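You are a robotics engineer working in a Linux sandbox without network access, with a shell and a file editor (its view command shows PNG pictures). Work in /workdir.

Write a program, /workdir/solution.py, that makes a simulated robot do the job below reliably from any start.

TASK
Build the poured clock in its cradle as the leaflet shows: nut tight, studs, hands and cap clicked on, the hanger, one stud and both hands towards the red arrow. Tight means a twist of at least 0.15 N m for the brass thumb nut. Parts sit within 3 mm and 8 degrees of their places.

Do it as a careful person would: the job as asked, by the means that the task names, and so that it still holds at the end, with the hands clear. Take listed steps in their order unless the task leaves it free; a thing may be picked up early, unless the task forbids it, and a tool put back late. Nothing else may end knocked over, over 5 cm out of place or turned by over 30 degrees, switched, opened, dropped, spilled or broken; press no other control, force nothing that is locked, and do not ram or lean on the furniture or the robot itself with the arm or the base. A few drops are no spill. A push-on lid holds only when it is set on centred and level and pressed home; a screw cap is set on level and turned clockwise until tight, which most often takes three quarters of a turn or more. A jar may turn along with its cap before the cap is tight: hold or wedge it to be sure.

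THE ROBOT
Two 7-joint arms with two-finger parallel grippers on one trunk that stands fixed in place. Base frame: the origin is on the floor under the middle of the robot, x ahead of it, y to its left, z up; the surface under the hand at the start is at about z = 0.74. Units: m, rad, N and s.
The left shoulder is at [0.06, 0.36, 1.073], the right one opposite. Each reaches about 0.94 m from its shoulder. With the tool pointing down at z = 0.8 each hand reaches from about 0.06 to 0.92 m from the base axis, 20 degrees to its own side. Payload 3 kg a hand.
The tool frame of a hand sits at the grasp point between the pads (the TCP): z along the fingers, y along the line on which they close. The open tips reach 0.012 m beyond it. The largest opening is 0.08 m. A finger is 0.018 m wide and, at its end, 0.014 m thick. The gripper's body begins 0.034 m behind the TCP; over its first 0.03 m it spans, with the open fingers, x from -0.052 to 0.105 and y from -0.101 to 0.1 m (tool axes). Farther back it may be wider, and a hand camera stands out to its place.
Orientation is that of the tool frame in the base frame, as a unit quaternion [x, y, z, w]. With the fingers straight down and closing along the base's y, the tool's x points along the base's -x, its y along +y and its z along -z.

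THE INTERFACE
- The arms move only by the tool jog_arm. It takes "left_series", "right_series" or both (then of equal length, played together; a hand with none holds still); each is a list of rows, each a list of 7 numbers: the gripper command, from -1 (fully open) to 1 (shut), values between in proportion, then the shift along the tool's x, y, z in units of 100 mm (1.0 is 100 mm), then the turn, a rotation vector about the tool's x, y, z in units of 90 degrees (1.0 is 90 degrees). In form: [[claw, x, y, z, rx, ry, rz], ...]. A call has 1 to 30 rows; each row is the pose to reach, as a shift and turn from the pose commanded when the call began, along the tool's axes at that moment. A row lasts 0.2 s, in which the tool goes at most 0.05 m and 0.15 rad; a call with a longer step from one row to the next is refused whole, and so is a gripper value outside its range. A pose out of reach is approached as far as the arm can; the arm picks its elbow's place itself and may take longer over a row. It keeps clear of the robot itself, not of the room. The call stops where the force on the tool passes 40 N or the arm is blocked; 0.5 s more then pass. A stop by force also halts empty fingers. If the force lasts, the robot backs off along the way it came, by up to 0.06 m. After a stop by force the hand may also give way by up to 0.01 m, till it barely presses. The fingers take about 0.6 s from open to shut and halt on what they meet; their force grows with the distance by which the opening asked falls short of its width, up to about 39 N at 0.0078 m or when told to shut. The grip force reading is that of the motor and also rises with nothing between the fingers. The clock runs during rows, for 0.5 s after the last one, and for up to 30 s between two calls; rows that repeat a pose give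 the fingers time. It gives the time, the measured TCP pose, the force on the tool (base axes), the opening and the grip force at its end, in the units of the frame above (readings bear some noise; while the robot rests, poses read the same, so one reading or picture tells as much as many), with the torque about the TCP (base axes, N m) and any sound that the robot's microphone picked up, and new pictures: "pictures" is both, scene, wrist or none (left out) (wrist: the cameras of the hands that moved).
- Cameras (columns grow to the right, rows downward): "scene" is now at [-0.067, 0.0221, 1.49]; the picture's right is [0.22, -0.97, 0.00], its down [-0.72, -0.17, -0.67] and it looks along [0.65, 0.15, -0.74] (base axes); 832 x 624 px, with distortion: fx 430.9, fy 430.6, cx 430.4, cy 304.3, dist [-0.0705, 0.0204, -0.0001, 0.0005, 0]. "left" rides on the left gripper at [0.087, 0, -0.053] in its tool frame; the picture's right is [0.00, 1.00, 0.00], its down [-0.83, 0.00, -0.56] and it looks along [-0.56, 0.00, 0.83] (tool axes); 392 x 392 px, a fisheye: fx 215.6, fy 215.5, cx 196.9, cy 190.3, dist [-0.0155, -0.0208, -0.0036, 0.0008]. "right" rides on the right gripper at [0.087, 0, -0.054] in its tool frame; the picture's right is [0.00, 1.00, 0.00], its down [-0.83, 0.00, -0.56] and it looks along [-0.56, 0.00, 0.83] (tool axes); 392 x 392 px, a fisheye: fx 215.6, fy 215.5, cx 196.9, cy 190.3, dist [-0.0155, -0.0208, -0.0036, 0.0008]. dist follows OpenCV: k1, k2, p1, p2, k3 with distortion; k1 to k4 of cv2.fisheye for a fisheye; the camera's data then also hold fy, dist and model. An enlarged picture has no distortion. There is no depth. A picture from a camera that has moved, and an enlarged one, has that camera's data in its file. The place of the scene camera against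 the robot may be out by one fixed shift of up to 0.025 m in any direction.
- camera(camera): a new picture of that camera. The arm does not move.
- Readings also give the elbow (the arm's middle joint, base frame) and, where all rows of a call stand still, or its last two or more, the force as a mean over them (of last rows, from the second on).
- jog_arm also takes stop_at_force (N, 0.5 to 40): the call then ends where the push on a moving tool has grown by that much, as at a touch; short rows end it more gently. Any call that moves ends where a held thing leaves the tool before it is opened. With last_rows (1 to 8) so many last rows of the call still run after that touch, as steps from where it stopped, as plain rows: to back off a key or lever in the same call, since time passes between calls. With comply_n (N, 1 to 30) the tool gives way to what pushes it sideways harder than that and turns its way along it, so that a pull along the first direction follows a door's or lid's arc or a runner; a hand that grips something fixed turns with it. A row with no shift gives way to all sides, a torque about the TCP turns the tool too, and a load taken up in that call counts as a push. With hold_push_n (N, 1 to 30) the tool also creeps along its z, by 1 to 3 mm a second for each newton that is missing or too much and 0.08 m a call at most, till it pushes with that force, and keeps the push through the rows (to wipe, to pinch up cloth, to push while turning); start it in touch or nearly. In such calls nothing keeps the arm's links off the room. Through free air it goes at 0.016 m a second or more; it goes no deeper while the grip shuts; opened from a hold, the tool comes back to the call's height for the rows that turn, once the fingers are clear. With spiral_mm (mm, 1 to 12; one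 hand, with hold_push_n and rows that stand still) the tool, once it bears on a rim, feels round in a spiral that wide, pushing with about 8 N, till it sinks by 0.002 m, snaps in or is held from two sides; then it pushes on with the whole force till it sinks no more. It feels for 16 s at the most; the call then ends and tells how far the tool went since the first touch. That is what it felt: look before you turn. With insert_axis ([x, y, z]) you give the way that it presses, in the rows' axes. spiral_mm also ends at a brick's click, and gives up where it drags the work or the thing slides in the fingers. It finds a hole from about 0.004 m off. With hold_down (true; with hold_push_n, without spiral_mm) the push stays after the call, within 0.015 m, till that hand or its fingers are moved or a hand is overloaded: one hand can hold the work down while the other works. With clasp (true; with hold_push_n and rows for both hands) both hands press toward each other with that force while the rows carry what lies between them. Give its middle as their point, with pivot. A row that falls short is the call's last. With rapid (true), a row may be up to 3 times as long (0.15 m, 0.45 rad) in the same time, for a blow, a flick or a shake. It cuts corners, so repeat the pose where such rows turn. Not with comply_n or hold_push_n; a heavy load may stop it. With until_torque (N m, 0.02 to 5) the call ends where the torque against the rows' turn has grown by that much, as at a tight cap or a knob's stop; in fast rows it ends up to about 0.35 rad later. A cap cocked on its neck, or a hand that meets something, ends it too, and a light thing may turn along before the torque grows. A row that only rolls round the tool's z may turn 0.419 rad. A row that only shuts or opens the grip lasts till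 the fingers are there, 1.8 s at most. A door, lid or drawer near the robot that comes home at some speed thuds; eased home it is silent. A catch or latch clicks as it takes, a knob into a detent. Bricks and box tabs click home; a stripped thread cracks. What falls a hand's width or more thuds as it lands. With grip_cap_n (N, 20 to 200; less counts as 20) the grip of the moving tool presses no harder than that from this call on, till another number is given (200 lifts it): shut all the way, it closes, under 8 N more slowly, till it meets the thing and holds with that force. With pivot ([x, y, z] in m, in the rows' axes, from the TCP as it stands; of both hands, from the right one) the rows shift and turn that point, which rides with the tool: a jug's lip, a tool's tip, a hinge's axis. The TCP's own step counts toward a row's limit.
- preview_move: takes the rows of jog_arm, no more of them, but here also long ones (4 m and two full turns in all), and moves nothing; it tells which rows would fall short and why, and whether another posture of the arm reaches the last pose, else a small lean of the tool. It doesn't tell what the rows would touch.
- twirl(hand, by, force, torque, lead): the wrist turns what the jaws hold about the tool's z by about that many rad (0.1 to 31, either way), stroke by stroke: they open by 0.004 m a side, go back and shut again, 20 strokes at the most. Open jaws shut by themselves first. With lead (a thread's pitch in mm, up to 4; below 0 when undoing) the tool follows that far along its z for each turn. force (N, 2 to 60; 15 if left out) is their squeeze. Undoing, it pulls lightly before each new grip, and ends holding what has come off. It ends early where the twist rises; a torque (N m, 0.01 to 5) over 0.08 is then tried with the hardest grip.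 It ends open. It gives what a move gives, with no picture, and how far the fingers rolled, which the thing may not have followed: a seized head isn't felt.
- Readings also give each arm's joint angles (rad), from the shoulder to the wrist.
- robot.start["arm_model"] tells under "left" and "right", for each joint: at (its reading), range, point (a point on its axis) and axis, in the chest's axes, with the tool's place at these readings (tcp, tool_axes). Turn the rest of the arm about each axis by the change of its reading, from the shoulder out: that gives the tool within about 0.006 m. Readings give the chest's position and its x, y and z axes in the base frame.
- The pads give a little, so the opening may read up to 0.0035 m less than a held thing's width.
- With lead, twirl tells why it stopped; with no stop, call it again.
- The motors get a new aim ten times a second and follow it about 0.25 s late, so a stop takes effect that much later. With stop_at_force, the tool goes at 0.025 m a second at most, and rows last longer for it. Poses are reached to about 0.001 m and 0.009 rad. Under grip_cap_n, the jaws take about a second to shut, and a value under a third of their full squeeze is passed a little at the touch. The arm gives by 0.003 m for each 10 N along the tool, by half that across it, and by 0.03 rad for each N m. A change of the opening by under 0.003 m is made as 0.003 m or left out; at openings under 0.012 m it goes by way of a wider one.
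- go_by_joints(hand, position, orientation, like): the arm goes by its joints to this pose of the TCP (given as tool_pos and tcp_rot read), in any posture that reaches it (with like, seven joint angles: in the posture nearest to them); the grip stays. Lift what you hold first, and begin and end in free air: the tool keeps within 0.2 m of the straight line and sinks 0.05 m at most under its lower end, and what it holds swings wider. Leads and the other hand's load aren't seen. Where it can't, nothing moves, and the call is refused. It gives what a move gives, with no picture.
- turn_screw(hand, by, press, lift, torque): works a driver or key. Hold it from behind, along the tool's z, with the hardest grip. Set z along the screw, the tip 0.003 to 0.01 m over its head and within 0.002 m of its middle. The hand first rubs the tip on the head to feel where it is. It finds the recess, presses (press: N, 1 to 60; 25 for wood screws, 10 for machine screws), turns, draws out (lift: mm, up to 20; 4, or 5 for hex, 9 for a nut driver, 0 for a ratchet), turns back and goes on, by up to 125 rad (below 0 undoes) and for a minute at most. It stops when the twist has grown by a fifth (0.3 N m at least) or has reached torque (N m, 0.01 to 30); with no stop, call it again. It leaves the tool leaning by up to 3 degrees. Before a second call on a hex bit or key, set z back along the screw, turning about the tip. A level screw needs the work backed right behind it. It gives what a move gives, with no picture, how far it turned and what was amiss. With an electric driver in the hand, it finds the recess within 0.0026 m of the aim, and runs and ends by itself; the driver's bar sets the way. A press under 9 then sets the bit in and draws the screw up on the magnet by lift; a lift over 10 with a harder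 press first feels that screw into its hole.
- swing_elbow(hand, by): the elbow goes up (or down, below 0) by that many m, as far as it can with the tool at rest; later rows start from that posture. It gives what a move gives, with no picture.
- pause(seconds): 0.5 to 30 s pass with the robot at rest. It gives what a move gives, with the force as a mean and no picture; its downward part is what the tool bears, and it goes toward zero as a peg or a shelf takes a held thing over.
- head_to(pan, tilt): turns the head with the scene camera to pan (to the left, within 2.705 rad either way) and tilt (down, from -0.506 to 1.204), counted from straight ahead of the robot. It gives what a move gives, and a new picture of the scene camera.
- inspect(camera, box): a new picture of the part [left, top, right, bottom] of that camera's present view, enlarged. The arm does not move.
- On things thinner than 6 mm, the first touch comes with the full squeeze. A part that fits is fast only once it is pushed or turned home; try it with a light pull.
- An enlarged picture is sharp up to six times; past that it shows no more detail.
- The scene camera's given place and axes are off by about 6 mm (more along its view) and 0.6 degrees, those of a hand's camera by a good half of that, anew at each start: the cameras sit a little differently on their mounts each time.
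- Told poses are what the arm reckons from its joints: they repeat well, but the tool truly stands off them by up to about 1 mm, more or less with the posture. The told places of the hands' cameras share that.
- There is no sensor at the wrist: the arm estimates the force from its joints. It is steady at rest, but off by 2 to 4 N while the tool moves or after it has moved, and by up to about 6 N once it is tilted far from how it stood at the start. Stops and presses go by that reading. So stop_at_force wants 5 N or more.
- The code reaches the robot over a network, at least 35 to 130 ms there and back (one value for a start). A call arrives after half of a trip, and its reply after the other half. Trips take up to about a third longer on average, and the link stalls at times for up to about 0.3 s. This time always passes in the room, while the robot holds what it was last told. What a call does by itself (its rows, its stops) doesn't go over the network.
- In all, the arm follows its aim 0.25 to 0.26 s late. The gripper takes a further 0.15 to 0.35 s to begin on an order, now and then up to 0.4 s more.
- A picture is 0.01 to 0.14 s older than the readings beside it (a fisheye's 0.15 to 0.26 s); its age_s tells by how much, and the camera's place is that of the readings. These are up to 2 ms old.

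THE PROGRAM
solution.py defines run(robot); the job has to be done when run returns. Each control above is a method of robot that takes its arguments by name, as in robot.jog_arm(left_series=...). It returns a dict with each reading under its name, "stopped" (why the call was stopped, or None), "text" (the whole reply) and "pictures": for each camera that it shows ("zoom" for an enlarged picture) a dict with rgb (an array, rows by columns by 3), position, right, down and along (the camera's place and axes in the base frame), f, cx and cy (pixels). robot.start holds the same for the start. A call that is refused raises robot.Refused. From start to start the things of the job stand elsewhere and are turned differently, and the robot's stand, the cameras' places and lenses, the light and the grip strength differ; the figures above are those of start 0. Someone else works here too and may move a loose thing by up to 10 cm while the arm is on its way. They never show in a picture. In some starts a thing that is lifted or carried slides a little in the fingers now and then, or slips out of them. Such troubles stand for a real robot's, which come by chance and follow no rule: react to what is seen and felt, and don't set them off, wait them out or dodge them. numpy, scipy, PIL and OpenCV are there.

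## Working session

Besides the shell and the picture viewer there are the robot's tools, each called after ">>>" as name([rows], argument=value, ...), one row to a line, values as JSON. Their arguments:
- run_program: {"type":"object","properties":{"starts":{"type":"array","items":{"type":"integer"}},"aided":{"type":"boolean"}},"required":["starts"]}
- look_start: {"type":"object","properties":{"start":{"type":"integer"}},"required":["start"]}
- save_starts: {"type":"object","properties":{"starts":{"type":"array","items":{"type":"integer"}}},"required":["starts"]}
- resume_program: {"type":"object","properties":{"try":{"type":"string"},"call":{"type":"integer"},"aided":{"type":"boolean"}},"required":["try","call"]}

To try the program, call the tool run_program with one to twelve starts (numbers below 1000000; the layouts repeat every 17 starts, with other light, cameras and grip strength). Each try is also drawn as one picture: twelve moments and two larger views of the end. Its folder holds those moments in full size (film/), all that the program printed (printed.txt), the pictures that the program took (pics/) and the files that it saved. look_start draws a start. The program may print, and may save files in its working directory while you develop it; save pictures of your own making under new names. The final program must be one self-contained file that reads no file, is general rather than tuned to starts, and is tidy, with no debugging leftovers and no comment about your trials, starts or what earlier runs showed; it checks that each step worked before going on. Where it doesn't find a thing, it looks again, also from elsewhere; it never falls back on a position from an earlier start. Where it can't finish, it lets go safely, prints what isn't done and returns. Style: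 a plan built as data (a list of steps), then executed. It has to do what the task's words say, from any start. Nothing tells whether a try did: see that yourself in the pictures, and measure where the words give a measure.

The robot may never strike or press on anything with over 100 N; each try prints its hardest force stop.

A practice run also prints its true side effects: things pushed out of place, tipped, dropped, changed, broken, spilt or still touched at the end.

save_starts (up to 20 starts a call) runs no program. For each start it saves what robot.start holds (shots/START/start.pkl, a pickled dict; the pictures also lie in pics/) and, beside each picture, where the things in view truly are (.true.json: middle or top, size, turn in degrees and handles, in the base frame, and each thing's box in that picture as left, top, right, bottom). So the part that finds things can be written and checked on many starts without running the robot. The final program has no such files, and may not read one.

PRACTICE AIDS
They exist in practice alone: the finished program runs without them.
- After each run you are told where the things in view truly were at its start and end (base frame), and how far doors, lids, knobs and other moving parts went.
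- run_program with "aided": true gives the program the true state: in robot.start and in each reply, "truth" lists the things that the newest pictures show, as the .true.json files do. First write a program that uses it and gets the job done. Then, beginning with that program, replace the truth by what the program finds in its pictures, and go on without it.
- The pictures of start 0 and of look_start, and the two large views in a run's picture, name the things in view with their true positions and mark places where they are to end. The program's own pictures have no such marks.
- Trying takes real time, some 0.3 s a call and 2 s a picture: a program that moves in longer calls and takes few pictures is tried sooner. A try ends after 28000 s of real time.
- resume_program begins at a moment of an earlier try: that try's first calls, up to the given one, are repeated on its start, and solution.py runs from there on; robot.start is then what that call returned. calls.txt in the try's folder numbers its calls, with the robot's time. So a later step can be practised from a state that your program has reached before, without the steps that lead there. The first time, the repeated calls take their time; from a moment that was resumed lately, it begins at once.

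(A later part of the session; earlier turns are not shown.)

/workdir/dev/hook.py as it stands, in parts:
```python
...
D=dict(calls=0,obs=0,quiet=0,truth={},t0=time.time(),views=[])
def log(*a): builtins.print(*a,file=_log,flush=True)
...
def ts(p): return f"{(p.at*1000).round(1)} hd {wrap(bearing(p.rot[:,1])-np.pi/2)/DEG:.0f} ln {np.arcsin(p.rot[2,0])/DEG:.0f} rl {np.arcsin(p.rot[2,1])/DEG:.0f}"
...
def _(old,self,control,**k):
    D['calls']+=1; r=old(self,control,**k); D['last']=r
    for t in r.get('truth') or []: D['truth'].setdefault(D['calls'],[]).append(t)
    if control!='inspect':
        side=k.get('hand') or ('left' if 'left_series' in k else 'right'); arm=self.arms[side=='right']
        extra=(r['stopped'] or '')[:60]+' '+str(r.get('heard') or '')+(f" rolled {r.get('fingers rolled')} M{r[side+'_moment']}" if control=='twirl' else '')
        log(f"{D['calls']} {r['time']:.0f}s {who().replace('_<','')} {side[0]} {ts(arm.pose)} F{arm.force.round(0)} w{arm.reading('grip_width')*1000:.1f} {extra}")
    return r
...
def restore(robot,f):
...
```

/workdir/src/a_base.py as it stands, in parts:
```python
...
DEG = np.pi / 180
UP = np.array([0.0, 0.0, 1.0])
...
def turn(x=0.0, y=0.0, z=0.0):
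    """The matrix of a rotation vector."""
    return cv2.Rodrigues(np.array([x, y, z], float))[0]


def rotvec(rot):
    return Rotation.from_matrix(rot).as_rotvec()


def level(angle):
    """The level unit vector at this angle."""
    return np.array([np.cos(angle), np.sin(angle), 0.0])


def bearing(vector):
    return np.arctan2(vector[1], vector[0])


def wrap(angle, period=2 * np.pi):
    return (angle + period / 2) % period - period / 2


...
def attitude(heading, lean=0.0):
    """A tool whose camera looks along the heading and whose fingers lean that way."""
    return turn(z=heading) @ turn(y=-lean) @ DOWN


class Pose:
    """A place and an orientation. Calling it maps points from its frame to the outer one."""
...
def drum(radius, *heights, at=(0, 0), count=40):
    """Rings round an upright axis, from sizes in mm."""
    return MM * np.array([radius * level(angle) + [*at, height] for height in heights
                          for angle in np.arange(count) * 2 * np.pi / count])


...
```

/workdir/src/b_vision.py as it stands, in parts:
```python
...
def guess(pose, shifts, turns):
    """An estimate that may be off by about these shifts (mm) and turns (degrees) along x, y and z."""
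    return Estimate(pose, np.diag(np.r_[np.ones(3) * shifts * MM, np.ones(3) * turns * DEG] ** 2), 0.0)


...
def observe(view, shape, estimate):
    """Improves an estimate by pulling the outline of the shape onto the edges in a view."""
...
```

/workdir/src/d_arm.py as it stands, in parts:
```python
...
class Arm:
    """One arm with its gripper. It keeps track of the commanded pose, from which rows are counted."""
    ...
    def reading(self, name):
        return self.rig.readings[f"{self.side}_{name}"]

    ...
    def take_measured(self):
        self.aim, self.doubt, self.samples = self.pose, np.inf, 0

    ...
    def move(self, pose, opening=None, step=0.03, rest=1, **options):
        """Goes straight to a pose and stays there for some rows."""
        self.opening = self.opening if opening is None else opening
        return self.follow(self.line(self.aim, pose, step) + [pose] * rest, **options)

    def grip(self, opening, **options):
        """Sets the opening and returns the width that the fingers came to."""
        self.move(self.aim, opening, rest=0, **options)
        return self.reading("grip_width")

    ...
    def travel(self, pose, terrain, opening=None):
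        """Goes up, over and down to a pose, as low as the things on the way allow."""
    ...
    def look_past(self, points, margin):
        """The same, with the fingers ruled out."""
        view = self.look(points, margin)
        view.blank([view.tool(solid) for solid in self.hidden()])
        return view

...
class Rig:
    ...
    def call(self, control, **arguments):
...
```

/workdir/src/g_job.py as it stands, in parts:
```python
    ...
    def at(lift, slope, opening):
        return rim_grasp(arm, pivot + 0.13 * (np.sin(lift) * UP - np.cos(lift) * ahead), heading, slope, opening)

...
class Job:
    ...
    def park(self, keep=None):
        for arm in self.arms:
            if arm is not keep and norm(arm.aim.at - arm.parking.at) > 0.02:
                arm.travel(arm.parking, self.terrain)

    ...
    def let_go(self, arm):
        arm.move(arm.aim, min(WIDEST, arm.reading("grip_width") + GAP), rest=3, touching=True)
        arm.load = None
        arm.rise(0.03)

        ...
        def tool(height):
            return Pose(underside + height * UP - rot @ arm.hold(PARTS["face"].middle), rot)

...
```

```bash
cd /workdir; grep -l twirl runs/*/calls.txt; for f in $(grep -l twirl runs/*/calls.txt | head -4); do d=$(dirname $f); echo == $d; ls $d | tr '\n' ' '; grep -i -n "twirl\|rolled" $d/log.txt $d/printed.txt | cut -c1-330 | head -14; done
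```

```text
runs/012_start4/calls.txt
runs/013_start4/calls.txt
runs/014_start4/calls.txt
runs/015_start4/calls.txt
runs/016_start4/calls.txt
runs/017_start4/calls.txt
runs/018_start4/calls.txt
runs/019_start4/calls.txt
runs/020_start4/calls.txt
runs/021_start4/calls.txt
runs/022_start4/calls.txt
runs/023_start4/calls.txt
runs/028_start4/calls.txt
== runs/012_start4
calls.txt film film.png log.txt pics pics.pkl printed.txt solution.py runs/012_start4/log.txt:19:   ['time: 116.2', 'right_tool_pos: [0.709, 0.04, 0.8096]', 'right_tcp_rot: [0.644, 0.765, 0.0, -0.001]', 'right_ft_force: [0.9, 0.3, -1.5]', 'right_mean force: [0.85, 0.24, -1.39]', 'right_moment: [-0.03, 0.07, -0.06]', 'right_grip_width: 0.0349', 'right_grip_force: 0.2', 'fingers rolled: 6.283', 'str
runs/012_start4/log.txt:22:   ['time: 144.7', 'right_tool_pos: [0.7094, 0.039, 0.8088]', 'right_tcp_rot: [0.645, 0.764, 0.002, -0.003]', 'right_ft_force: [0.0, -0.8, 0.0]', 'right_mean force: [-0.12, -1.01, 0.16]', 'right_moment: [0.05, -0.03, 0.05]', 'right_grip_width: 0.0349', 'right_grip_force: 0.1', 'fingers rolled: 6.283', 
runs/012_start4/log.txt:25:   ['time: 172.9', 'right_tool_pos: [0.7081, 0.0397, 0.808]', 'right_tcp_rot: [0.647, 0.762, 0.004, -0.001]', 'right_ft_force: [1.4, 0.7, -0.2]', 'right_mean force: [1.46, 0.81, -0.27]', 'right_moment: [-0.23, 0.15, -0.01]', 'right_grip_width: 0.0349', 'right_grip_force: 0.1', 'fingers rolled: 6.283', 
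runs/012_start4/log.txt:28:   ['time: 201.6', 'right_tool_pos: [0.7083, 0.0388, 0.8076]', 'right_tcp_rot: [0.649, 0.76, 0.002, -0.002]', 'right_ft_force: [0.0, 0.0, -1.6]', 'right_mean force: [0.52, 0.23, -1.69]', 'right_moment: [-0.01, 0.06, -0.08]', 'right_grip_width: 0.0349', 'right_grip_force: 0.1', 'fingers rolled: 6.283', 
== runs/013_start4
calls.txt film film.png log.txt pics pics.pkl printed.txt solution.py runs/013_start4/log.txt:1:   ['time: 230.1', 'right_tool_pos: [0.7085, 0.0391, 0.8067]', 'right_tcp_rot: [0.651, 0.759, 0.002, 0.001]', 'right_ft_force: [0.6, 0.0, -0.5]', 'right_mean force: [0.55, 0.12, -0.52]', 'right_moment: [-0.06, 0.12, 0.07]', 'right_grip_width: 0.0349', 'right_grip_force: 0.0', 'fingers rolled: 6.283', 's
runs/013_start4/log.txt:4:   ['time: 258.3', 'right_tool_pos: [0.7089, 0.0399, 0.8058]', 'right_tcp_rot: [0.651, 0.759, 0.0, 0.002]', 'right_ft_force: [0.5, 0.3, -0.7]', 'right_mean force: [0.61, 0.34, -0.65]', 'right_moment: [-0.1, 0.08, -0.03]', 'right_grip_width: 0.0349', 'right_grip_force: 0.1', 'fingers rolled: 6.283', 'str
runs/013_start4/log.txt:7:   ['time: 281.5', 'right_tool_pos: [0.7091, 0.0399, 0.8058]', 'right_tcp_rot: [-0.513, 0.858, 0.0, 0.0]', 'right_ft_force: [0.2, -0.8, 0.4]', 'right_mean force: [0.36, -0.77, 0.34]', 'right_moment: [0.12, -0.03, 0.05]', 'right_grip_width: 0.0349', 'right_grip_force: 0.1', 'fingers rolled: 0.506', 'stro
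== runs/014_start4
calls.txt film film.png log.txt pics pics.pkl printed.txt solution.py == runs/015_start4
calls.txt film film.png log.txt pics pics.pkl printed.txt solution.py 
```

```bash
cd /workdir; sed -n 14,30p runs/012_start4/log.txt | cut -c1-700; cat runs/013_start4/log.txt | cut -c1-800| head -14; grep -n "twirl" -B6 -A6 runs/013_start4/solution.py | tail -30; dev/ob 028_start4 "[2,3,4,5,6,7,16,17]" 4 400
```

```text
14  r [0.7098 0.0395 0.86  ] e [ 0.3 -0.   0. ] a [100.    0.1   0.2] F [-0.4, -0.7, -1.1] w 0.0214 46.8
15  r [0.7097 0.0393 0.8357] e [ 0.2 -0.2 -0.3] a [100.    0.1   0.1] F [0.3, 0.1, -0.5] w 0.0214 47.9
over [([0.709, 0.04, 0.826], 0, 55.0)]
17 down r [0.71   0.0391 0.8107] e [ 0.5 -0.4  4.7] a [100.    0.    0.2] F [1.1, -0.1, 0.3] w 0.0214 47.2 stopped in row 27 (right hand): the force on the tool changed by as much as was asked; the commanded pose now lies on the row's line, as far along as the tool got
on [([0.709, 0.04, 0.801], 0, 55.0)]
   ['time: 116.2', 'right_tool_pos: [0.709, 0.04, 0.8096]', 'right_tcp_rot: [0.644, 0.765, 0.0, -0.001]', 'right_ft_force: [0.9, 0.3, -1.5]', 'right_mean force: [0.85, 0.24, -1.39]', 'right_moment: [-0.03, 0.07, -0.06]', 'right_grip_width: 0.0349', 'right_grip_force: 0.2', 'fingers rolled: 6.283', 'strokes: 3']
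tw [([0.709, 0.04, 0.8], 0, 55.0)]
tw [([0.709, 0.041, 0.789], 0, -87.0)]
   ['time: 144.7', 'right_tool_pos: [0.7094, 0.039, 0.8088]', 'right_tcp_rot: [0.645, 0.764, 0.002, -0.003]', 'right_ft_force: [0.0, -0.8, 0.0]', 'right_mean force: [-0.12, -1.01, 0.16]', 'right_moment: [0.05, -0.03, 0.05]', 'right_grip_width: 0.0349', 'right_grip_force: 0.1', 'fingers rolled: 6.283', 'strokes: 3']
tw [([0.709, 0.04, 0.8], 0, 55.0)]
tw [([0.709, 0.04, 0.789], 0, -89.0)]
   ['time: 172.9', 'right_tool_pos: [0.7081, 0.0397, 0.808]', 'right_tcp_rot: [0.647, 0.762, 0.004, -0.001]', 'right_ft_force: [1.4, 0.7, -0.2]', 'right_mean force: [1.46, 0.81, -0.27]', 'right_moment: [-0.23, 0.15, -0.01]', 'right_grip_width: 0.0349', 'right_grip_force: 0.1', 'fingers rolled: 6.283', 'strokes: 3']
tw [([0.708, 0.04, 0.799], 0, 55.0)]
tw [([0.708, 0.041, 0.789], 0, -89.0)]
   ['time: 201.6', 'right_tool_pos: [0.7083, 0.0388, 0.8076]', 'right_tcp_rot: [0.649, 0.76, 0.002, -0.002]', 'right_ft_force: [0.0, 0.0, -1.6]', 'right_mean force: [0.52, 0.23, -1.69]', 'right_moment: [-0.01, 0.06, -0.08]', 'right_grip_width: 0.0349', 'right_grip_force: 0.1', 'fingers rolled: 6.283', 'strokes: 3']
tw [([0.708, 0.039, 0.798], 0, 54.0)]
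tw [([0.708, 0.039, 0.789], 0, -89.0)]
   ['time: 230.1', 'right_tool_pos: [0.7085, 0.0391, 0.8067]', 'right_tcp_rot: [0.651, 0.759, 0.002, 0.001]', 'right_ft_force: [0.6, 0.0, -0.5]', 'right_mean force: [0.55, 0.12, -0.52]', 'right_moment: [-0.06, 0.12, 0.07]', 'right_grip_width: 0.0349', 'right_grip_force: 0.0', 'fingers rolled: 6.283', 'strokes: 3'] None ['stopped', 'text', 'time', 'chest position', 'chest axes', 'head pan, tilt', 'fingers rolled', 'strokes', 'truth', 'pictures']
tw [([0.708, 0.039, 0.797], 0, 54.0)]
tw [([0.708, 0.04, 0.789], 0, -90.0)]
   ['time: 258.3', 'right_tool_pos: [0.7089, 0.0399, 0.8058]', 'right_tcp_rot: [0.651, 0.759, 0.0, 0.002]', 'right_ft_force: [0.5, 0.3, -0.7]', 'right_mean force: [0.61, 0.34, -0.65]', 'right_moment: [-0.1, 0.08, -0.03]', 'right_grip_width: 0.0349', 'right_grip_force: 0.1', 'fingers rolled: 6.283', 'strokes: 3'] None ['stopped', 'text', 'time', 'chest position', 'chest axes', 'head pan, tilt', 'fingers rolled', 'strokes', 'truth', 'pictures']
tw [([0.709, 0.04, 0.796], 0, 55.0)]
tw [([0.708, 0.041, 0.789], 0, -93.0)]
   ['time: 281.5', 'right_tool_pos: [0.7091, 0.0399, 0.8058]', 'right_tcp_rot: [-0.513, 0.858, 0.0, 0.0]', 'right_ft_force: [0.2, -0.8, 0.4]', 'right_mean force: [0.36, -0.77, 0.34]', 'right_moment: [0.12, -0.03, 0.05]', 'right_grip_width: 0.0349', 'right_grip_force: 0.1', 'fingers rolled: 0.506', 'strokes: 2', 'stopped: the twist at the wrist rose to the torque asked for'] the twist at the wrist rose to the torque asked for ['stopped', 'text', 'time', 'chest position', 'chest axes', 'head pan, tilt', 'fingers rolled', 'strokes', 'truth', 'pictures']
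tw [([0.709, 0.04, 0.796], 0, 52.0)]
tw [([0.708, 0.041, 0.789], 0, -90.0)]
82-    nest=np.array([0.7085,0.0395,0]); hc=rad(194)
83-    def show(h,c,tag,r,name):
84-        p=b.look(h,np.array(c),r,tag); T=[t for t in p['truth'] if name in t['name']]; print(tag,[(t['centre'],t['tilt'],t['yaw']) for t in T]); return T[0] if T else None
85-    def say(r): print('  ',[l for l in r['text'].split('\n') if not l.startswith(('left_','chest','head','left joints','right joints','right_joint','right_elbow'))], r['stopped'], [k for k in r if not k.startswith(('left','right'))])
86-    try:
87-        for i in range(4):
88:            r=b.call('twirl',hand='right',by=6.3,force=20,torque=0.2,lead=0.75); say(r); R.resync()
89-            show('right',R.p,'tw',0.025,'nut'); show('right',R.p,'tw',0.09,'poured')
90-            if r['fingers rolled']<6: break
91-    finally: b.save()
```

View /tmp/m.png

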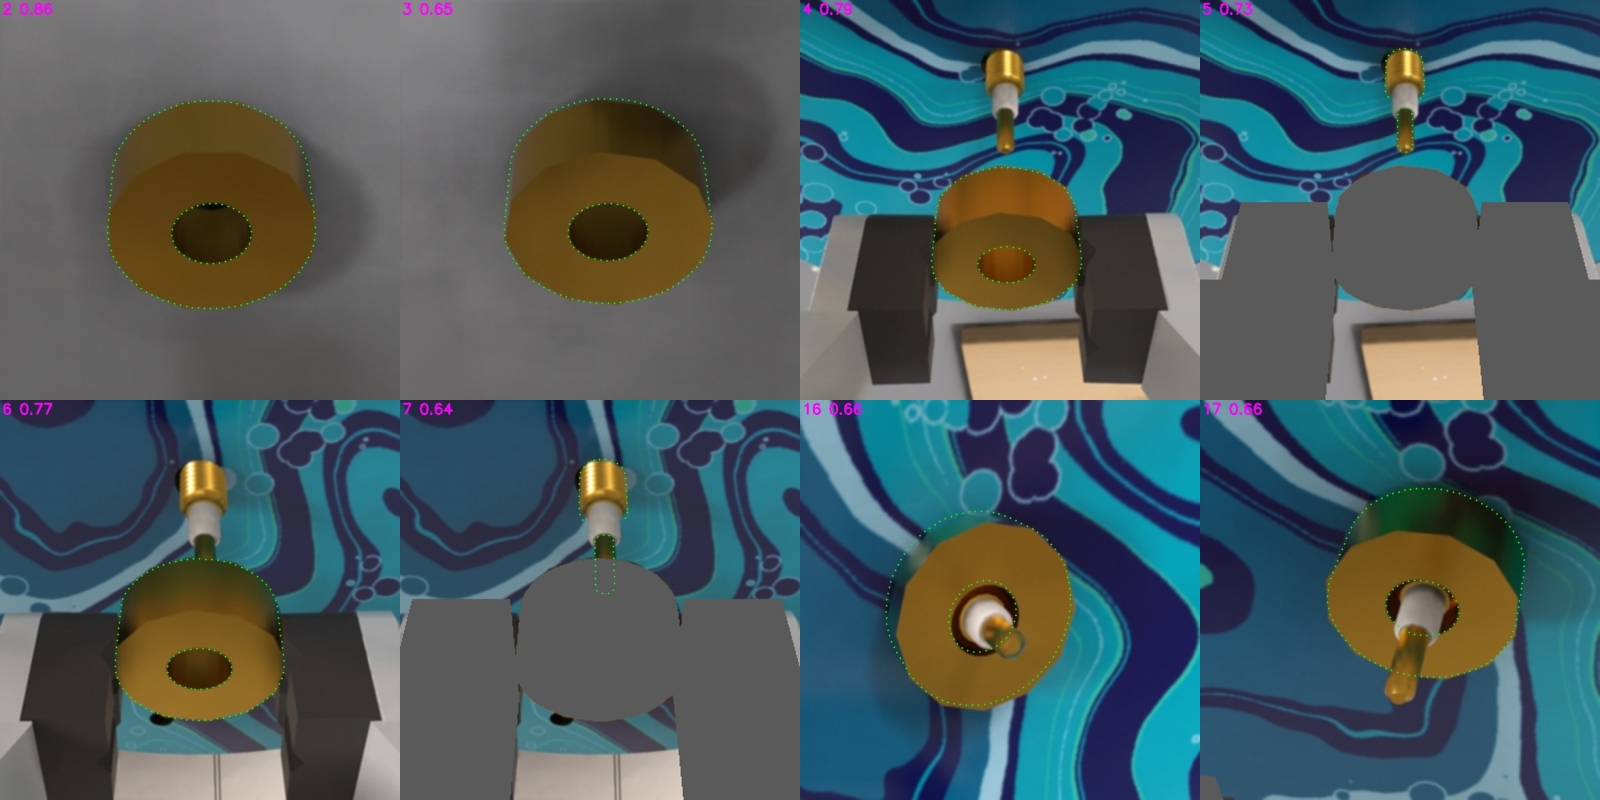

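```bash
cd /workdir; cat > /tmp/x1.py <<'E'
def run(robot):
    D['start']=dict(robot.start)
    j=restore(robot,'/workdir/runs/028_start4/state3.pkl'); arm=j.arms[0]; arm.take_measured(); arm.opening=0.032
    base=arm.pose
    for i in range(4):
        arm.take_measured(); arm.opening=0.032
        arm.move(Pose([*base.at[:2],0.8062],arm.aim.rot),step=0.002,touching=True)
        r=j.rig.call('twirl',hand='left',by=6.3,force=20,lead=0.75,torque=0.25)
        log([l for l in r['text'].split('\n') if not l.startswith(('left_','chest','head','right_'))])
        arm.take_measured()
        v=j.rig.call('camera',camera='left'); log([(t['name'],t['centre'],t['yaw']) for t in v['truth'] if 'nut' in t['name'] or 'poured' in t['name']])
        if r['stopped']: break
E
EXTRA=/tmp/x1.py dev/mk 99 2
```

```text
(no output)
```

>>> resume_program(try="028_start4", call=158, aided=true)

```text
start 4: the program crashed; ended at 389 s after 3 calls; force stops 0; side effects: none; picture: runs/029_start4/film.png
truly, at the start (base frame, m): clock cradle middle [0.694, 0.036, 0.763], turned 104.0 degrees; black clock movement middle [0.513, 0.298, 0.773], turned 48.0 degrees; poured clock face middle [0.676, 0.331, 0.782], turned -97.0 degrees; brass thumb nut middle [0.397, -0.166, 0.744], turned -25.0 degrees; brass hour stud middle [0.739, -0.278, 0.756], turned 111.0 degrees; brass hour stud middle [0.671, -0.357, 0.756], turned -138.0 degrees; brass hour stud middle [0.824, -0.305, 0.756], turned 127.0 degrees; brass hour stud middle [0.711, -0.239, 0.756], turned 102.0 degrees; short yellow hand middle [0.64, -0.185, 0.759], turned -90.0 degrees; long white hand middle [0.649, -0.245, 0.759], turned -90.0 degrees; red centre cap middle [0.686, -0.169, 0.753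], turned -86.0 degrees; clock face board middle [0.627, 0.337, 0.759], turned -97.0 degrees; clock leaflet middle [0.947, 0.043, 0.873], turned -90.0 degrees; clock hand board middle [0.678, -0.25, 0.749], turned -90.0 degrees
truly, at the end (base frame, m): clock cradle middle [0.695, 0.037, 0.763], turned 104.0 degrees; black clock movement middle [0.701, 0.038, 0.794], turned 103.0 degrees; poured clock face middle [0.71, 0.039, 0.789], turned -78.0 degrees; brass thumb nut middle [0.71, 0.04, 0.797], turned 47.0 degrees; brass hour stud middle [0.739, -0.278, 0.756], turned 111.0 degrees; brass hour stud middle [0.671, -0.357, 0.756], turned -138.0 degrees; brass hour stud middle [0.824, -0.305, 0.756], turned 127.0 degrees; brass hour stud middle [0.711, -0.239, 0.756], turned 102.0 degrees; short yellow hand middle [0.64, -0.185, 0.759], turned -90.0 degrees; long white hand middle [0.649, -0.245, 0.759], turned -90.0 degrees; red centre cap middle [0.686, -0.169, 0.753], turned -86.0 degrees; clock leaflet middle [0.947, 0.043, 0.873], turned -90.0 degrees; clock hand board middle [0.678, -0.25, 0.749], turned -90.0 degrees; clock face board middle [0.627, 0.337, 0.759], turned -97.0 degrees
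Traceback (most recent call last):
  File "solution.py", line 1661, in run
    v=j.rig.call('camera',camera='left'); log([(t['name'],t['centre'],t['yaw']) for t in v['truth'] if 'nut' in t['name'] or 'poured' in t['name']])
  File "solution.py", line 1560, in wrapped
    def wrapped(*a,**k): return fn(old,*a,**k)
                                ~~^^^^^^^^^^^^
  File "solution.py", line 1571, in _
    log(f"{D['calls']} {r['time']:.0f}s {who().replace('_<','')} {side[0]} {ts(arm.pose)} F{arm.force.round(0)} w{arm.reading('grip_width')*1000:.1f} {extra}")
                        ~^^^^^^^^
KeyError: 'time'
```

```bash
cd /workdir; cat runs/029_start4/log.txt | cut -c1-400
```

```text
79 368s  l [710.2  38.9 806.1] hd -26 ln 0 rl 0 F[1. 1. 1.] w32.0  
80 389s  l [709.8  39.7 805.9] hd 152 ln 0 rl -0 F[-1. -0. -0.] w34.9   rolled 6.301 M[0.01, -0.14, 0.04]
['time: 388.6', 'fingers rolled: 6.301', 'strokes: 3']
```

```bash
cd /workdir; sed -i "s/if control!='inspect':/if control not in('inspect','camera'):/" dev/hook.py; cat > /tmp/x1.py <<'E'
def run(robot):
    D['start']=dict(robot.start)
    j=restore(robot,'/workdir/runs/028_start4/state3.pkl'); arm=j.arms[0]; arm.take_measured(); arm.opening=0.032
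    base=arm.pose
    for i in range(4):
        arm.take_measured(); arm.opening=0.034
        arm.move(Pose([*base.at[:2],0.8062],arm.aim.rot),step=0.002,touching=True)
        r=j.rig.call('twirl',hand='left',by=6.3,force=20,lead=0.75,torque=0.25)
        log([l for l in r['text'].split('\n') if not l.startswith(('left_','chest','head','right_'))])
        arm.take_measured()
        v=j.rig.call('camera',camera='left'); log([(t['name'],t['centre'],t['yaw']) for t in v['truth'] if 'nut' in t['name'] or 'poured' in t['name']])
        if r['stopped']: break
    j.let_go(arm)
    nest=np.array([0.7093,0.039,0.792]); shape=[("shiny brass",drum(11.2,8.9,9.1)),("brass",drum(1.4,15.5,24.8))]
    for arm in j.arms:
        j.park(keep=arm)
        for rel in (-110,-55,0,55,110,0):
            pose=Pose(nest+0.04*UP,attitude(bearing(nest-arm.shoulder)+arm.middle_twist+rel*DEG))
            arm.travel(pose,j.terrain,0.045)
            for k in range(2):
                v=arm.look_past(nest[None]+0.01*UP,22)
                D['quiet']=1; e=observe(v,shape,guess(Pose(nest),(2,2,0.01),0.01)); D['quiet']=0
                e=observe(v,shape,e._replace(cov=guess(None,(2,2,0.01),0.01).cov))
                log('      tool',ts(v.tool),'joints',arm.reading('joint angles'))
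                if not k: j.rig.call('pause',seconds=1)
E
EXTRA=/tmp/x1.py dev/mk 99 2
```

```text
(no output)
```

>>> resume_program(try="028_start4", call=158, aided=true)

```text
start 4: the program ran to its end; ended at 560 s after 66 calls; force stops 0; side effects: none; picture: runs/030_start4/film.png
truly, at the start (base frame, m): clock cradle middle [0.694, 0.036, 0.763], turned 104.0 degrees; black clock movement middle [0.513, 0.298, 0.773], turned 48.0 degrees; poured clock face middle [0.676, 0.331, 0.782], turned -97.0 degrees; brass thumb nut middle [0.397, -0.166, 0.744], turned -25.0 degrees; brass hour stud middle [0.739, -0.278, 0.756], turned 111.0 degrees; brass hour stud middle [0.671, -0.357, 0.756], turned -138.0 degrees; brass hour stud middle [0.824, -0.305, 0.756], turned 127.0 degrees; brass hour stud middle [0.711, -0.239, 0.756], turned 102.0 degrees; short yellow hand middle [0.64, -0.185, 0.759], turned -90.0 degrees; long white hand middle [0.649, -0.245, 0.759], turned -90.0 degrees; red centre cap middle [0.686, -0.169, 0.753], turned -86.0 degrees; clock face board middle [0.627, 0.337, 0.759], turned -97.0 degrees; clock leaflet middle [0.947, 0.043, 0.873], turned -90.0 degrees; clock hand board middle [0.678, -0.25, 0.749], turned -90.0 degrees
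truly, at the end (base frame, m): clock cradle middle [0.694, 0.036, 0.763], turned 104.0 degrees; black clock movement middle [0.7, 0.038, 0.794], turned 102.0 degrees; poured clock face middle [0.709, 0.04, 0.789], turned -80.0 degrees; brass thumb nut middle [0.709, 0.04, 0.796], turned 29.0 degrees; brass hour stud middle [0.739, -0.278, 0.756], turned 111.0 degrees; brass hour stud middle [0.671, -0.357, 0.756], turned -138.0 degrees; brass hour stud middle [0.711, -0.239, 0.756], turned 102.0 degrees; short yellow hand middle [0.64, -0.185, 0.759], turned -90.0 degrees; long white hand middle [0.649, -0.245, 0.759], turned -90.0 degrees; red centre cap middle [0.686, -0.169, 0.753], turned -86.0 degrees; clock leaflet middle [0.947, 0.043, 0.873], turned -90.0 degrees; clock hand board middle [0.678, -0.25, 0.749], turned -90.0 degrees; clock face board middle [0.627, 0.337, 0.759], turned -97.0 degrees
```

```bash
cd /workdir; cat runs/030_start4/log.txt | grep -v "travel<\| travel \|s  r \[" | sed 's/||.*//' | cut -c1-250
```

```text
79 369s  l [710.1  38.1 805.8] hd -26 ln 0 rl 0 F[0. 1. 0.] w35.1  
80 389s  l [708.4  40.4 805.8] hd 152 ln -0 rl -0 F[-0.  1. -0.] w34.9   rolled 6.301 M[-0.05, -0.04, -0.04]
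['time: 388.9', 'fingers rolled: 6.301', 'strokes: 3']
[('poured clock face', [0.709, 0.04, 0.789], -77.0), ('brass thumb nut', [0.708, 0.04, 0.797], 46.0)]
82 390s  l [709.5  38.5 805.9] hd 152 ln -0 rl -0 F[ 0.  1. -1.] w34.9  
83 418s  l [708.7  39.8 806.1] hd 152 ln -0 rl -0 F[-0.  1. -1.] w34.9   rolled 6.301 M[-0.15, -0.12, -0.13]
['time: 418.0', 'fingers rolled: 6.301', 'strokes: 3']
[('poured clock face', [0.71, 0.04, 0.789], -80.0), ('brass thumb nut', [0.709, 0.04, 0.796], 47.0)]
85 419s  l [709.7  37.9 805.8] hd 152 ln -0 rl -0 F[-0.  2.  1.] w34.9  
86 450s  l [709.1  40.2 806.7] hd 151 ln -0 rl -0 F[-0.  1. -0.] w35.1   rolled 6.301 M[-0.02, -0.12, -0.06]
['time: 450.0', 'fingers rolled: 6.301', 'strokes: 3']
[('poured clock face', [0.71, 0.04, 0.789], -80.0), ('brass thumb nut', [0.709, 0.04, 0.796], 30.0)]
88 451s  l [709.7  37.9 805.5] hd 151 ln -0 rl -0 F[-1.  1.  1.] w35.1  
89 482s  l [708.2  40.1 806.9] hd 150 ln -0 rl 0 F[-1.  1. -1.] w35.1   rolled 6.301 M[-0.03, -0.12, -0.1]
['time: 481.7', 'fingers rolled: 6.301', 'strokes: 3']
[('poured clock face', [0.709, 0.04, 0.789], -80.0), ('brass thumb nut', [0.709, 0.04, 0.796], 29.0)]
91 484s let_go l [708.2  40.1 806.9] hd 150 ln -0 rl 0 F[-1.  1. -1.] w45.2  
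92 485s rise<let_go l [708.1  40.4 836.3] hd 150 ln -0 rl 0 F[1. 1. 0.] w45.2  
   obs0  s0.77 [708.1  36.8 792.1] yaw -0.0 tilt 0.0 d[ 0. -0.  0.] 
      tool [708.1  36.4 832.6] hd 178 ln -0 rl -0 joints [0.056, 0.93, 0.539, 1.407, -0.529, 0.958, -2.457]
   obs1  s0.76 [708.1  36.7 792.2] yaw -0.0 tilt 0.0 d[ 0.1 -0.   0.1] 
      tool [708.2  36.4 832.7] hd 178 ln -0 rl 0 joints [0.056, 0.93, 0.539, 1.407, -0.529, 0.958, -2.457]
   obs2  s0.64 [710.   38.  792.6] yaw -0.0 tilt 0.0 d[0.1 0.2 0.3] 
      tool [709.5  36.  831.9] hd -127 ln -0 rl 0 joints [0.164, 0.881, 0.384, 1.428, -0.374, 0.902, -1.566]
   obs3  s0.66 [710.2  38.  792.6] yaw 0.0 tilt 0.0 d[0.1 0.2 0.3] 
      tool [709.6  36.1 832.1] hd -127 ln -0 rl 0 joints [0.164, 0.88, 0.384, 1.428, -0.374, 0.902, -1.567]
   obs4  s0.75 [709.7  39.3 792. ] yaw -0.0 tilt 0.0 d[ 0. -0. -0.] 
      tool [710.5  37.6 832.6] hd -72 ln -0 rl -0 joints [0.286, 0.85, 0.223, 1.433, -0.216, 0.883, -0.689]
   obs5  s0.76 [709.9  39.2 792.1] yaw -0.0 tilt 0.0 d[-0.  0.  0.] 
      tool [710.4  37.7 832.7] hd -72 ln -0 rl -0 joints [0.284, 0.85, 0.223, 1.433, -0.216, 0.883, -0.689]
   obs6  s0.78 [708.   40.5 791.9] yaw 0.0 tilt 0.0 d[ 0. -0. -0.] 
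      tool [709.8  38.9 832.2] hd -17 ln -0 rl -0 joints [0.41, 0.834, 0.061, 1.44, -0.058, 0.867, 0.188]
   obs7  s0.75 [708.6  40.3 792.2] yaw 0.0 tilt 0.0 d[-0.1  0.   0.1] 
      tool [709.9  38.9 832.3] hd -17 ln -0 rl -0 joints [0.41, 0.834, 0.061, 1.44, -0.058, 0.867, 0.188]
   obs8  s0.77 [706.8  39.7 792.2] yaw 0.0 tilt 0.0 d[-0.1 -0.1  0.1] 
      tool [708.6  39.7 832.3] hd 38 ln 0 rl 0 joints [0.536, 0.838, -0.099, 1.436, 0.099, 0.874, 1.063]
   obs9  s0.78 [706.9  39.7 792.3] yaw 0.0 tilt 0.0 d[-0.1 -0.1  0.1] 
      tool [708.6  39.7 832.4] hd 38 ln 0 rl 0 joints [0.536, 0.838, -0.099, 1.436, 0.099, 0.874, 1.063]
   obs10  s0.75 [710.   39.3 792.1] yaw -0.0 tilt 0.0 d[-0.   0.1  0.1] 
      tool [710.6  37.9 831.9] hd -72 ln -0 rl -0 joints [0.276, 0.853, 0.234, 1.433, -0.22, 0.883, -0.691]
   obs11  s0.75 [710.1  39.2 792.1] yaw -0.0 tilt 0.0 d[-0.   0.1  0.1] 
      tool [710.6  37.9 832.1] hd -72 ln -0 rl -0 joints [0.276, 0.853, 0.234, 1.433, -0.22, 0.883, -0.691]
   obs12  s0.81 [708.1  40.7 792.2] yaw 0.0 tilt 0.0 d[-0.1  0.1  0.1] 
      tool [709.4  38.6 831.9] hd -36 ln -0 rl 0 joints [0.497, 0.976, 0.079, 1.183, -0.077, 0.984, 1.211]
   obs13  s0.80 [708.4  40.7 792.3] yaw 0.0 tilt 0.0 d[-0.1  0.1  0.2] 
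      tool [709.5  38.7 832.1] hd -36 ln -0 rl 0 joints [0.497, 0.976, 0.079, 1.183, -0.077, 0.984, 1.211]
   obs14  s0.77 [707.8  38.8 792.2] yaw -0.0 tilt 0.0 d[-0.1 -0.   0.1] 
      tool [709.6  38.8 832.7] hd 19 ln 0 rl -0 joints [0.407, 0.993, 0.222, 1.169, -0.223, 1.004, 0.319]
   obs15  s0.76 [707.9  39.2 792.3] yaw -0.0 tilt 0.0 d[-0.2 -0.   0.2] 
      tool [709.5  38.7 832.5] hd 19 ln 0 rl -0 joints [0.407, 0.991, 0.222, 1.169, -0.222, 1.004, 0.319]
   obs16  s0.82 [709.2  37.5 792.1] yaw -0.0 tilt 0.0 d[-0. -0.  0.] 
      tool [709.8  38.2 831.9] hd 74 ln 0 rl 0 joints [0.318, 1.019, 0.363, 1.159, -0.36, 1.028, -0.581]
   obs17  s0.81 [708.9  38.2 792. ] yaw -0.0 tilt 0.0 d[-0. -0.  0.] 
      tool [709.8  38.2 832. ] hd 74 ln 0 rl 0 joints [0.318, 1.019, 0.363, 1.159, -0.36, 1.028, -0.581]
   obs18  s0.67 [710.3  38.3 792.3] yaw -0.0 tilt 0.0 d[ 0.1 -0.2  0.2] 
      tool [710.4  38.6 832. ] hd 129 ln 0 rl 0 joints [0.223, 1.054, 0.522, 1.161, -0.527, 1.051, -1.475]
   obs19  s0.67 [710.4  38.2 792.3] yaw -0.0 tilt 0.0 d[ 0.1 -0.1  0.2] 
      tool [710.4  38.6 832.1] hd 129 ln 0 rl 0 joints [0.223, 1.054, 0.522, 1.161, -0.527, 1.051, -1.475]
   obs20  s0.69 [711.5  39.2 792.8] yaw 0.0 tilt 0.0 d[0.4 0.  0.4] 
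      tool [710.8  39.3 832.2] hd -176 ln -0 rl 0 joints [0.161, 1.101, 0.641, 1.138, -0.641, 1.096, -2.396]
   obs21  s0.70 [711.7  39.  792.8] yaw 0.0 tilt 0.0 d[0.4 0.  0.4] 
      tool [710.9  39.2 832.4] hd -176 ln -0 rl 0 joints [0.161, 1.1, 0.641, 1.14, -0.641, 1.096, -2.396]
   obs22  s0.81 [709.4  38.4 792.3] yaw 0.0 tilt 0.0 d[-0.  -0.1  0.1] 
      tool [709.9  38.5 832.3] hd 74 ln 0 rl -0 joints [0.312, 1.018, 0.372, 1.162, -0.374, 1.025, -0.578]
   obs23  s0.82 [709.   38.1 792.1] yaw 0.0 tilt 0.0 d[-0. -0.  0.] 
      tool [710.   38.4 832.1] hd 74 ln 0 rl -0 joints [0.312, 1.018, 0.372, 1.164, -0.374, 1.025, -0.578]
```

```bash
cd /workdir; cat > /tmp/x1.py <<'E'
def run(robot):
    D['start']=dict(robot.start)
    j=restore(robot,'/workdir/runs/028_start4/state3.pkl'); arm=j.arms[0]; arm.take_measured()
    Arm.settle=lambda *a:None
    nest=np.array([0.7093,0.0398,0.7915]); shape=[("shiny brass",drum(11.2,8.9,9.1)),("brass",drum(1.4,15.5,24.8))]
    def meas(tag):
        j.rig.call('pause',seconds=0.6)
        v=arm.look_past(nest[None]+0.01*UP,22)
        D['quiet']=1; e=guess(Pose(nest),(2,2,0.01),0.01)
        for k in range(3):
            e=observe(v,shape,e); p=e.pose; p.at[2]=nest[2]; e=guess(p,(1,1,0.01),0.01)
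        D['quiet']=0
        rel=(v.tool.at-p.at)*1000
        log(f"@ {tag} hd {wrap(bearing(v.tool.rot[:,1])-np.pi/2)/DEG:.0f} cmd {((arm.aim.at-nest)*1000).round(1)} told {((v.tool.at-nest)*1000).round(1)} cam {rel[:2].round(1)} told-cam {((p.at-nest)*1000)[:2].round(1)} drot {(rotvec(v.tool.rot@arm.aim.rot.T)/DEG).round(2)} q {arm.reading('joint angles')} chest {j.rig.readings['chest position']}")
    arm.opening=0.045
    h0=bearing(nest-arm.shoulder)
    arm.travel(Pose(nest+0.04*UP,attitude(h0)),j.terrain); meas('start')
    for i in range(1,9):
        arm.move(Pose(nest+0.04*UP+0.0003*i*level(h0+np.pi/2),attitude(h0))); meas('step')
    for rel in (0,-40,-80,-120,-160,-120,-80,-40,0,40,80,40,0):
        arm.move(Pose(nest+0.04*UP,attitude(h0+rel*DEG))); meas('roll')
    for by in (-0.04,-0.04,0.04,0.04,0.04):
        j.rig.call('swing_elbow',hand='left',by=by); meas('elbow')
E
EXTRA=/tmp/x1.py dev/mk 99 2; grep -n "" runs/030_start4/calls.txt | sed -n 168,174p
```

```text
168:168 451.2 s jog_arm
169:169 481.7 s twirl
170:170 481.7 s camera
171:171 483.5 s jog_arm
172:172 484.8 s jog_arm
173:173 487.2 s jog_arm
174:174 487.2 s inspect
```

>>> resume_program(try="030_start4", call=172, aided=true)

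```text
start 4: the program ran to its end; ended at 563 s after 82 calls; force stops 0; side effects: none; picture: runs/031_start4/film.png
truly, at the start (base frame, m): clock cradle middle [0.694, 0.036, 0.763], turned 104.0 degrees; black clock movement middle [0.513, 0.298, 0.773], turned 48.0 degrees; poured clock face middle [0.676, 0.331, 0.782], turned -97.0 degrees; brass thumb nut middle [0.397, -0.166, 0.744], turned -25.0 degrees; brass hour stud middle [0.739, -0.278, 0.756], turned 111.0 degrees; brass hour stud middle [0.671, -0.357, 0.756], turned -138.0 degrees; brass hour stud middle [0.824, -0.305, 0.756], turned 127.0 degrees; brass hour stud middle [0.711, -0.239, 0.756], turned 102.0 degrees; short yellow hand middle [0.64, -0.185, 0.759], turned -90.0 degrees; long white hand middle [0.649, -0.245, 0.759], turned -90.0 degrees; red centre cap middle [0.686, -0.169, 0.753], turned -86.0 degrees; clock face board middle [0.627, 0.337, 0.759], turned -97.0 degrees; clock leaflet middle [0.947, 0.043, 0.873], turned -90.0 degrees; clock hand board middle [0.678, -0.25, 0.749], turned -90.0 degrees
truly, at the end (base frame, m): clock cradle middle [0.694, 0.036, 0.763], turned 104.0 degrees; black clock movement middle [0.7, 0.038, 0.794], turned 102.0 degrees; poured clock face middle [0.709, 0.04, 0.789], turned -80.0 degrees; brass thumb nut middle [0.709, 0.04, 0.796], turned 29.0 degrees; brass hour stud middle [0.739, -0.278, 0.756], turned 111.0 degrees; brass hour stud middle [0.671, -0.357, 0.756], turned -138.0 degrees; brass hour stud middle [0.824, -0.305, 0.756], turned 127.0 degrees; brass hour stud middle [0.711, -0.239, 0.756], turned 102.0 degrees; short yellow hand middle [0.64, -0.185, 0.759], turned -90.0 degrees; long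 white hand middle [0.649, -0.245, 0.759], turned -90.0 degrees; red centre cap middle [0.686, -0.169, 0.753], turned -86.0 degrees; clock leaflet middle [0.947, 0.043, 0.873], turned -90.0 degrees; clock hand board middle [0.678, -0.25, 0.749], turned -90.0 degrees; clock face board middle [0.627, 0.337, 0.759], turned -97.0 degrees
```

```bash
cd /workdir; grep "^@" runs/031_start4/log.txt | cut -c1-250
```

```text
@ start hd -26 cmd [ 0.  0. 40.] told [ 1.1 -0.2 41. ] cam [ 1.2 -0.3] told-cam [-0.1  0.2] drot [-0.08  0.12 -0.08] q [0.387, 0.838, 0.091, 1.436, -0.086, 0.873, 0.044] chest [-0.0, -0.0001, 1.0729]
@ step hd -26 cmd [ 0.1  0.3 40. ] told [ 1.1 -0.2 41. ] cam [ 1.1 -0.3] told-cam [-0.1  0.2] drot [-0.08  0.12 -0.08] q [0.387, 0.838, 0.091, 1.436, -0.086, 0.873, 0.044] chest [-0.0, -0.0001, 1.0729]
@ step hd -26 cmd [ 0.3  0.5 40. ] told [ 1.1 -0.2 41. ] cam [ 1.1 -0.3] told-cam [-0.1  0.2] drot [-0.08  0.12 -0.08] q [0.387, 0.838, 0.091, 1.436, -0.086, 0.873, 0.044] chest [-0.0, -0.0001, 1.0729]
@ step hd -26 cmd [ 0.4  0.8 40. ] told [ 1.1 -0.2 41. ] cam [ 1.1 -0.3] told-cam [-0.1  0.2] drot [-0.08  0.12 -0.08] q [0.387, 0.838, 0.091, 1.436, -0.086, 0.873, 0.044] chest [-0.0, -0.0001, 1.0729]
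@ step hd -26 cmd [ 0.5  1.1 40. ] told [ 1.   0.8 40.6] cam [1.4 0.5] told-cam [-0.4  0.3] drot [-0.06  0.13 -0.08] q [0.386, 0.836, 0.089, 1.438, -0.086, 0.871, 0.042] chest [-0.0, -0.0001, 1.0729]
@ step hd -26 cmd [ 0.7  1.3 40. ] told [ 1.   0.8 40.6] cam [1.4 0.5] told-cam [-0.4  0.3] drot [-0.06  0.13 -0.08] q [0.386, 0.836, 0.089, 1.438, -0.086, 0.871, 0.042] chest [-0.0, -0.0001, 1.0729]
@ step hd -26 cmd [ 0.8  1.6 40. ] told [ 1.   0.8 40.6] cam [1.3 0.5] told-cam [-0.4  0.3] drot [-0.06  0.13 -0.08] q [0.386, 0.836, 0.089, 1.438, -0.086, 0.871, 0.042] chest [-0.0, -0.0001, 1.0729]
@ step hd -26 cmd [ 0.9  1.9 40. ] told [ 2.   1.7 40.7] cam [2.4 1.5] told-cam [-0.4  0.3] drot [-0.06  0.11 -0.08] q [0.384, 0.838, 0.089, 1.436, -0.084, 0.873, 0.04] chest [-0.0, -0.0001, 1.0729]
@ step hd -26 cmd [ 1.1  2.2 40. ] told [ 2.   1.7 40.7] cam [2.4 1.5] told-cam [-0.4  0.3] drot [-0.06  0.11 -0.08] q [0.384, 0.838, 0.089, 1.436, -0.084, 0.873, 0.04] chest [-0.0, -0.0001, 1.0729]
@ roll hd -26 cmd [ 0.  0. 40.] told [ 0.9 -0.2 40.7] cam [ 1.4 -0.5] told-cam [-0.5  0.3] drot [-0.05  0.11 -0.07] q [0.387, 0.838, 0.091, 1.436, -0.086, 0.873, 0.044] chest [-0.0, -0.0001, 1.0729]
@ roll hd -66 cmd [ 0.  0. 40.] told [ 1.2 -1.7 40.5] cam [ 0.8 -1. ] told-cam [ 0.4 -0.7] drot [ 0.06 -0.04  0.17] q [0.293, 0.85, 0.215, 1.433, -0.211, 0.881, -0.583] chest [-0.0, -0.0001, 1.0729]
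@ roll hd -106 cmd [ 0.  0. 40.] told [ 1.  -2.5 41.2] cam [ 0.3 -0.7] told-cam [ 0.7 -1.8] drot [-0.12  0.18 -0.03] q [0.195, 0.871, 0.34, 1.426, -0.33, 0.904, -1.225] chest [-0.0, -0.0001, 1.0729]
@ roll hd -146 cmd [ 0.  0. 40.] told [-0.  -2.6 40.4] cam [0.2 0.1] told-cam [-0.2 -2.8] drot [-0.41 -0.01  0.02] q [0.106, 0.901, 0.459, 1.426, -0.447, 0.918, -1.864] chest [-0.0, -0.0001, 1.0729]
@ roll hd 173 cmd [ 0.  0. 40.] told [-0.9 -2.9 40.4] cam [0.6 0.2] told-cam [-1.5 -3.1] drot [-0.06  0.12 -0.3 ] q [0.033, 0.939, 0.569, 1.412, -0.562, 0.958, -2.512] chest [-0.0, -0.0001, 1.0729]
@ roll hd -147 cmd [ 0.  0. 40.] told [ 0.  -2.7 40.5] cam [0.4 0.1] told-cam [-0.3 -2.8] drot [-0.27  0.19 -0.31] q [0.11, 0.902, 0.457, 1.419, -0.443, 0.925, -1.871] chest [-0.0, -0.0001, 1.0729]
@ roll hd -106 cmd [ 0.  0. 40.] told [ 0.7 -2.7 40.7] cam [-0.  -1.1] told-cam [ 0.7 -1.6] drot [-0.18  0.24 -0.18] q [0.199, 0.871, 0.337, 1.426, -0.323, 0.902, -1.23] chest [-0.0, -0.0001, 1.0729]
@ roll hd -66 cmd [ 0.  0. 40.] told [ 1.5 -1.8 41. ] cam [ 0.9 -0.8] told-cam [ 0.6 -0.9] drot [ 0.05  0.35 -0.13] q [0.295, 0.852, 0.211, 1.424, -0.202, 0.892, -0.593] chest [-0.0, -0.0001, 1.0729]
@ roll hd -26 cmd [ 0.  0. 40.] told [ 0.9 -0.4 40.5] cam [ 1.1 -0.6] told-cam [-0.2  0.2] drot [ 0.06  0.36 -0.17] q [0.391, 0.84, 0.087, 1.431, -0.082, 0.88, 0.04] chest [-0.0, -0.0001, 1.0729]
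@ roll hd 13 cmd [ 0.  0. 40.] told [ 0.3  0.5 40.7] cam [ 1.6 -0. ] told-cam [-1.3  0.5] drot [ 0.23  0.4  -0.3 ] q [0.489, 0.84, -0.04, 1.429, 0.038, 0.88, 0.674] chest [-0.0, -0.0001, 1.0729]
@ roll hd 53 cmd [ 0.  0. 40.] told [-0.9 -0.1 40.2] cam [1.3 0.2] told-cam [-2.3 -0.3] drot [-0.18  0.48 -0.39] q [0.583, 0.845, -0.162, 1.431, 0.164, 0.883, 1.302] chest [-0.0, -0.0001, 1.0729]
@ roll hd 14 cmd [ 0.  0. 40.] told [-0.3 -0.1 40.4] cam [ 1.4 -0.6] told-cam [-1.7  0.5] drot [0.17 0.37 0.07] q [0.489, 0.838, -0.038, 1.431, 0.037, 0.878, 0.682] chest [-0.0, -0.0001, 1.0729]
@ roll hd -26 cmd [ 0.  0. 40.] told [ 1.  -0.8 40.8] cam [ 1.4 -1. ] told-cam [-0.4  0.2] drot [ 0.23  0.13 -0.21] q [0.389, 0.84, 0.089, 1.431, -0.091, 0.878, 0.045] chest [-0.0, -0.0001, 1.0729]
@ elbow hd -26 cmd [ 0.  0. 40.] told [ 0.8 -0.4 40.3] cam [ 1.1 -0.4] told-cam [-0.3  0. ] drot [ 0.19  0.15 -0.2 ] q [-0.096, 1.03, 0.773, 1.393, -0.771, 1.037, 0.372] chest [-0.0, -0.0001, 1.0729]
@ elbow hd -26 cmd [ 0.  0. 40.] told [ 1.1 -0.1 40.7] cam [ 0.7 -0.1] told-cam [0.3 0. ] drot [ 0.18  0.15 -0.21] q [-0.239, 1.206, 1.056, 1.367, -1.073, 1.187, 0.469] chest [-0.0, -0.0001, 1.0729]
@ elbow hd -26 cmd [ 0.  0. 40.] told [ 1.1 -0.6 40.7] cam [ 0.9 -0.6] told-cam [0.2 0.1] drot [ 0.08  0.24 -0.18] q [-0.101, 1.035, 0.782, 1.389, -0.778, 1.042, 0.374] chest [-0.0, -0.0001, 1.0729]
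@ elbow hd -26 cmd [ 0.  0. 40.] told [ 1.  -0.4 40.5] cam [ 1.1 -0.6] told-cam [-0.1  0.2] drot [ 0.12  0.22 -0.18] q [0.295, 0.852, 0.211, 1.429, -0.206, 0.887, 0.106] chest [-0.0, -0.0001, 1.0729]
@ elbow hd -26 cmd [ 0.  0. 40.] told [ 1.  -0.4 40.5] cam [ 1.1 -0.6] told-cam [-0.1  0.2] drot [ 0.12  0.22 -0.18] q [0.295, 0.85, 0.211, 1.429, -0.206, 0.887, 0.106] chest [-0.0, -0.0001, 1.0729]
```

```bash
cd /workdir
cat > /tmp/x1.py <<'E'
def run(robot):
    D['start']=dict(robot.start)
    j=restore(robot,'/workdir/runs/028_start4/state3.pkl'); arm=j.arms[0]; arm.take_measured(); arm.opening=0.035
    def tr():
        v=j.rig.call('camera',camera='left'); log('     ',[(t['name'][-6:],t['centre'],t['yaw']) for t in v['truth'] if 'nut' in t['name'] or 'poured' in t['name'] or 'cradle' in t['name']])
    for k in (dict(force=20,torque=0.2),dict(force=20,torque=0.25),dict(force=60,torque=0.25),dict(force=60,torque=0.2),dict(force=20)):
        arm.take_measured(); arm.move(Pose([*arm.aim.at[:2],0.8055],arm.aim.rot),step=0.002,touching=True)
        r=j.rig.call('twirl',hand='left',by=2,lead=0.75,**k)
        log(k,[l for l in r['text'].split('\n') if not l.startswith(('left_','chest','head','right_'))]); tr()
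    arm.take_measured()
    arm.move(Pose([*arm.aim.at[:2],0.8055],turn(z=1.5)@arm.aim.rot),touching=True)
    r=j.rig.call('pause',seconds=1); log('free',r['left_moment'],r['left_grip_force'])
    arm.grip(0,touching=True)
    for i in range(14):
        r=arm.move(Pose(arm.aim.at,turn(z=-2.5*DEG)@arm.aim.rot),rest=2,touching=True); log('   M',r['left_moment'],r['left_grip_force'],round(wrap(arm.pose.yaw-arm.aim.yaw)/DEG,2))
        if i%4==3: tr()
E
EXTRA=/tmp/x1.py dev/mk 99 2
```

```text
(no output)
```

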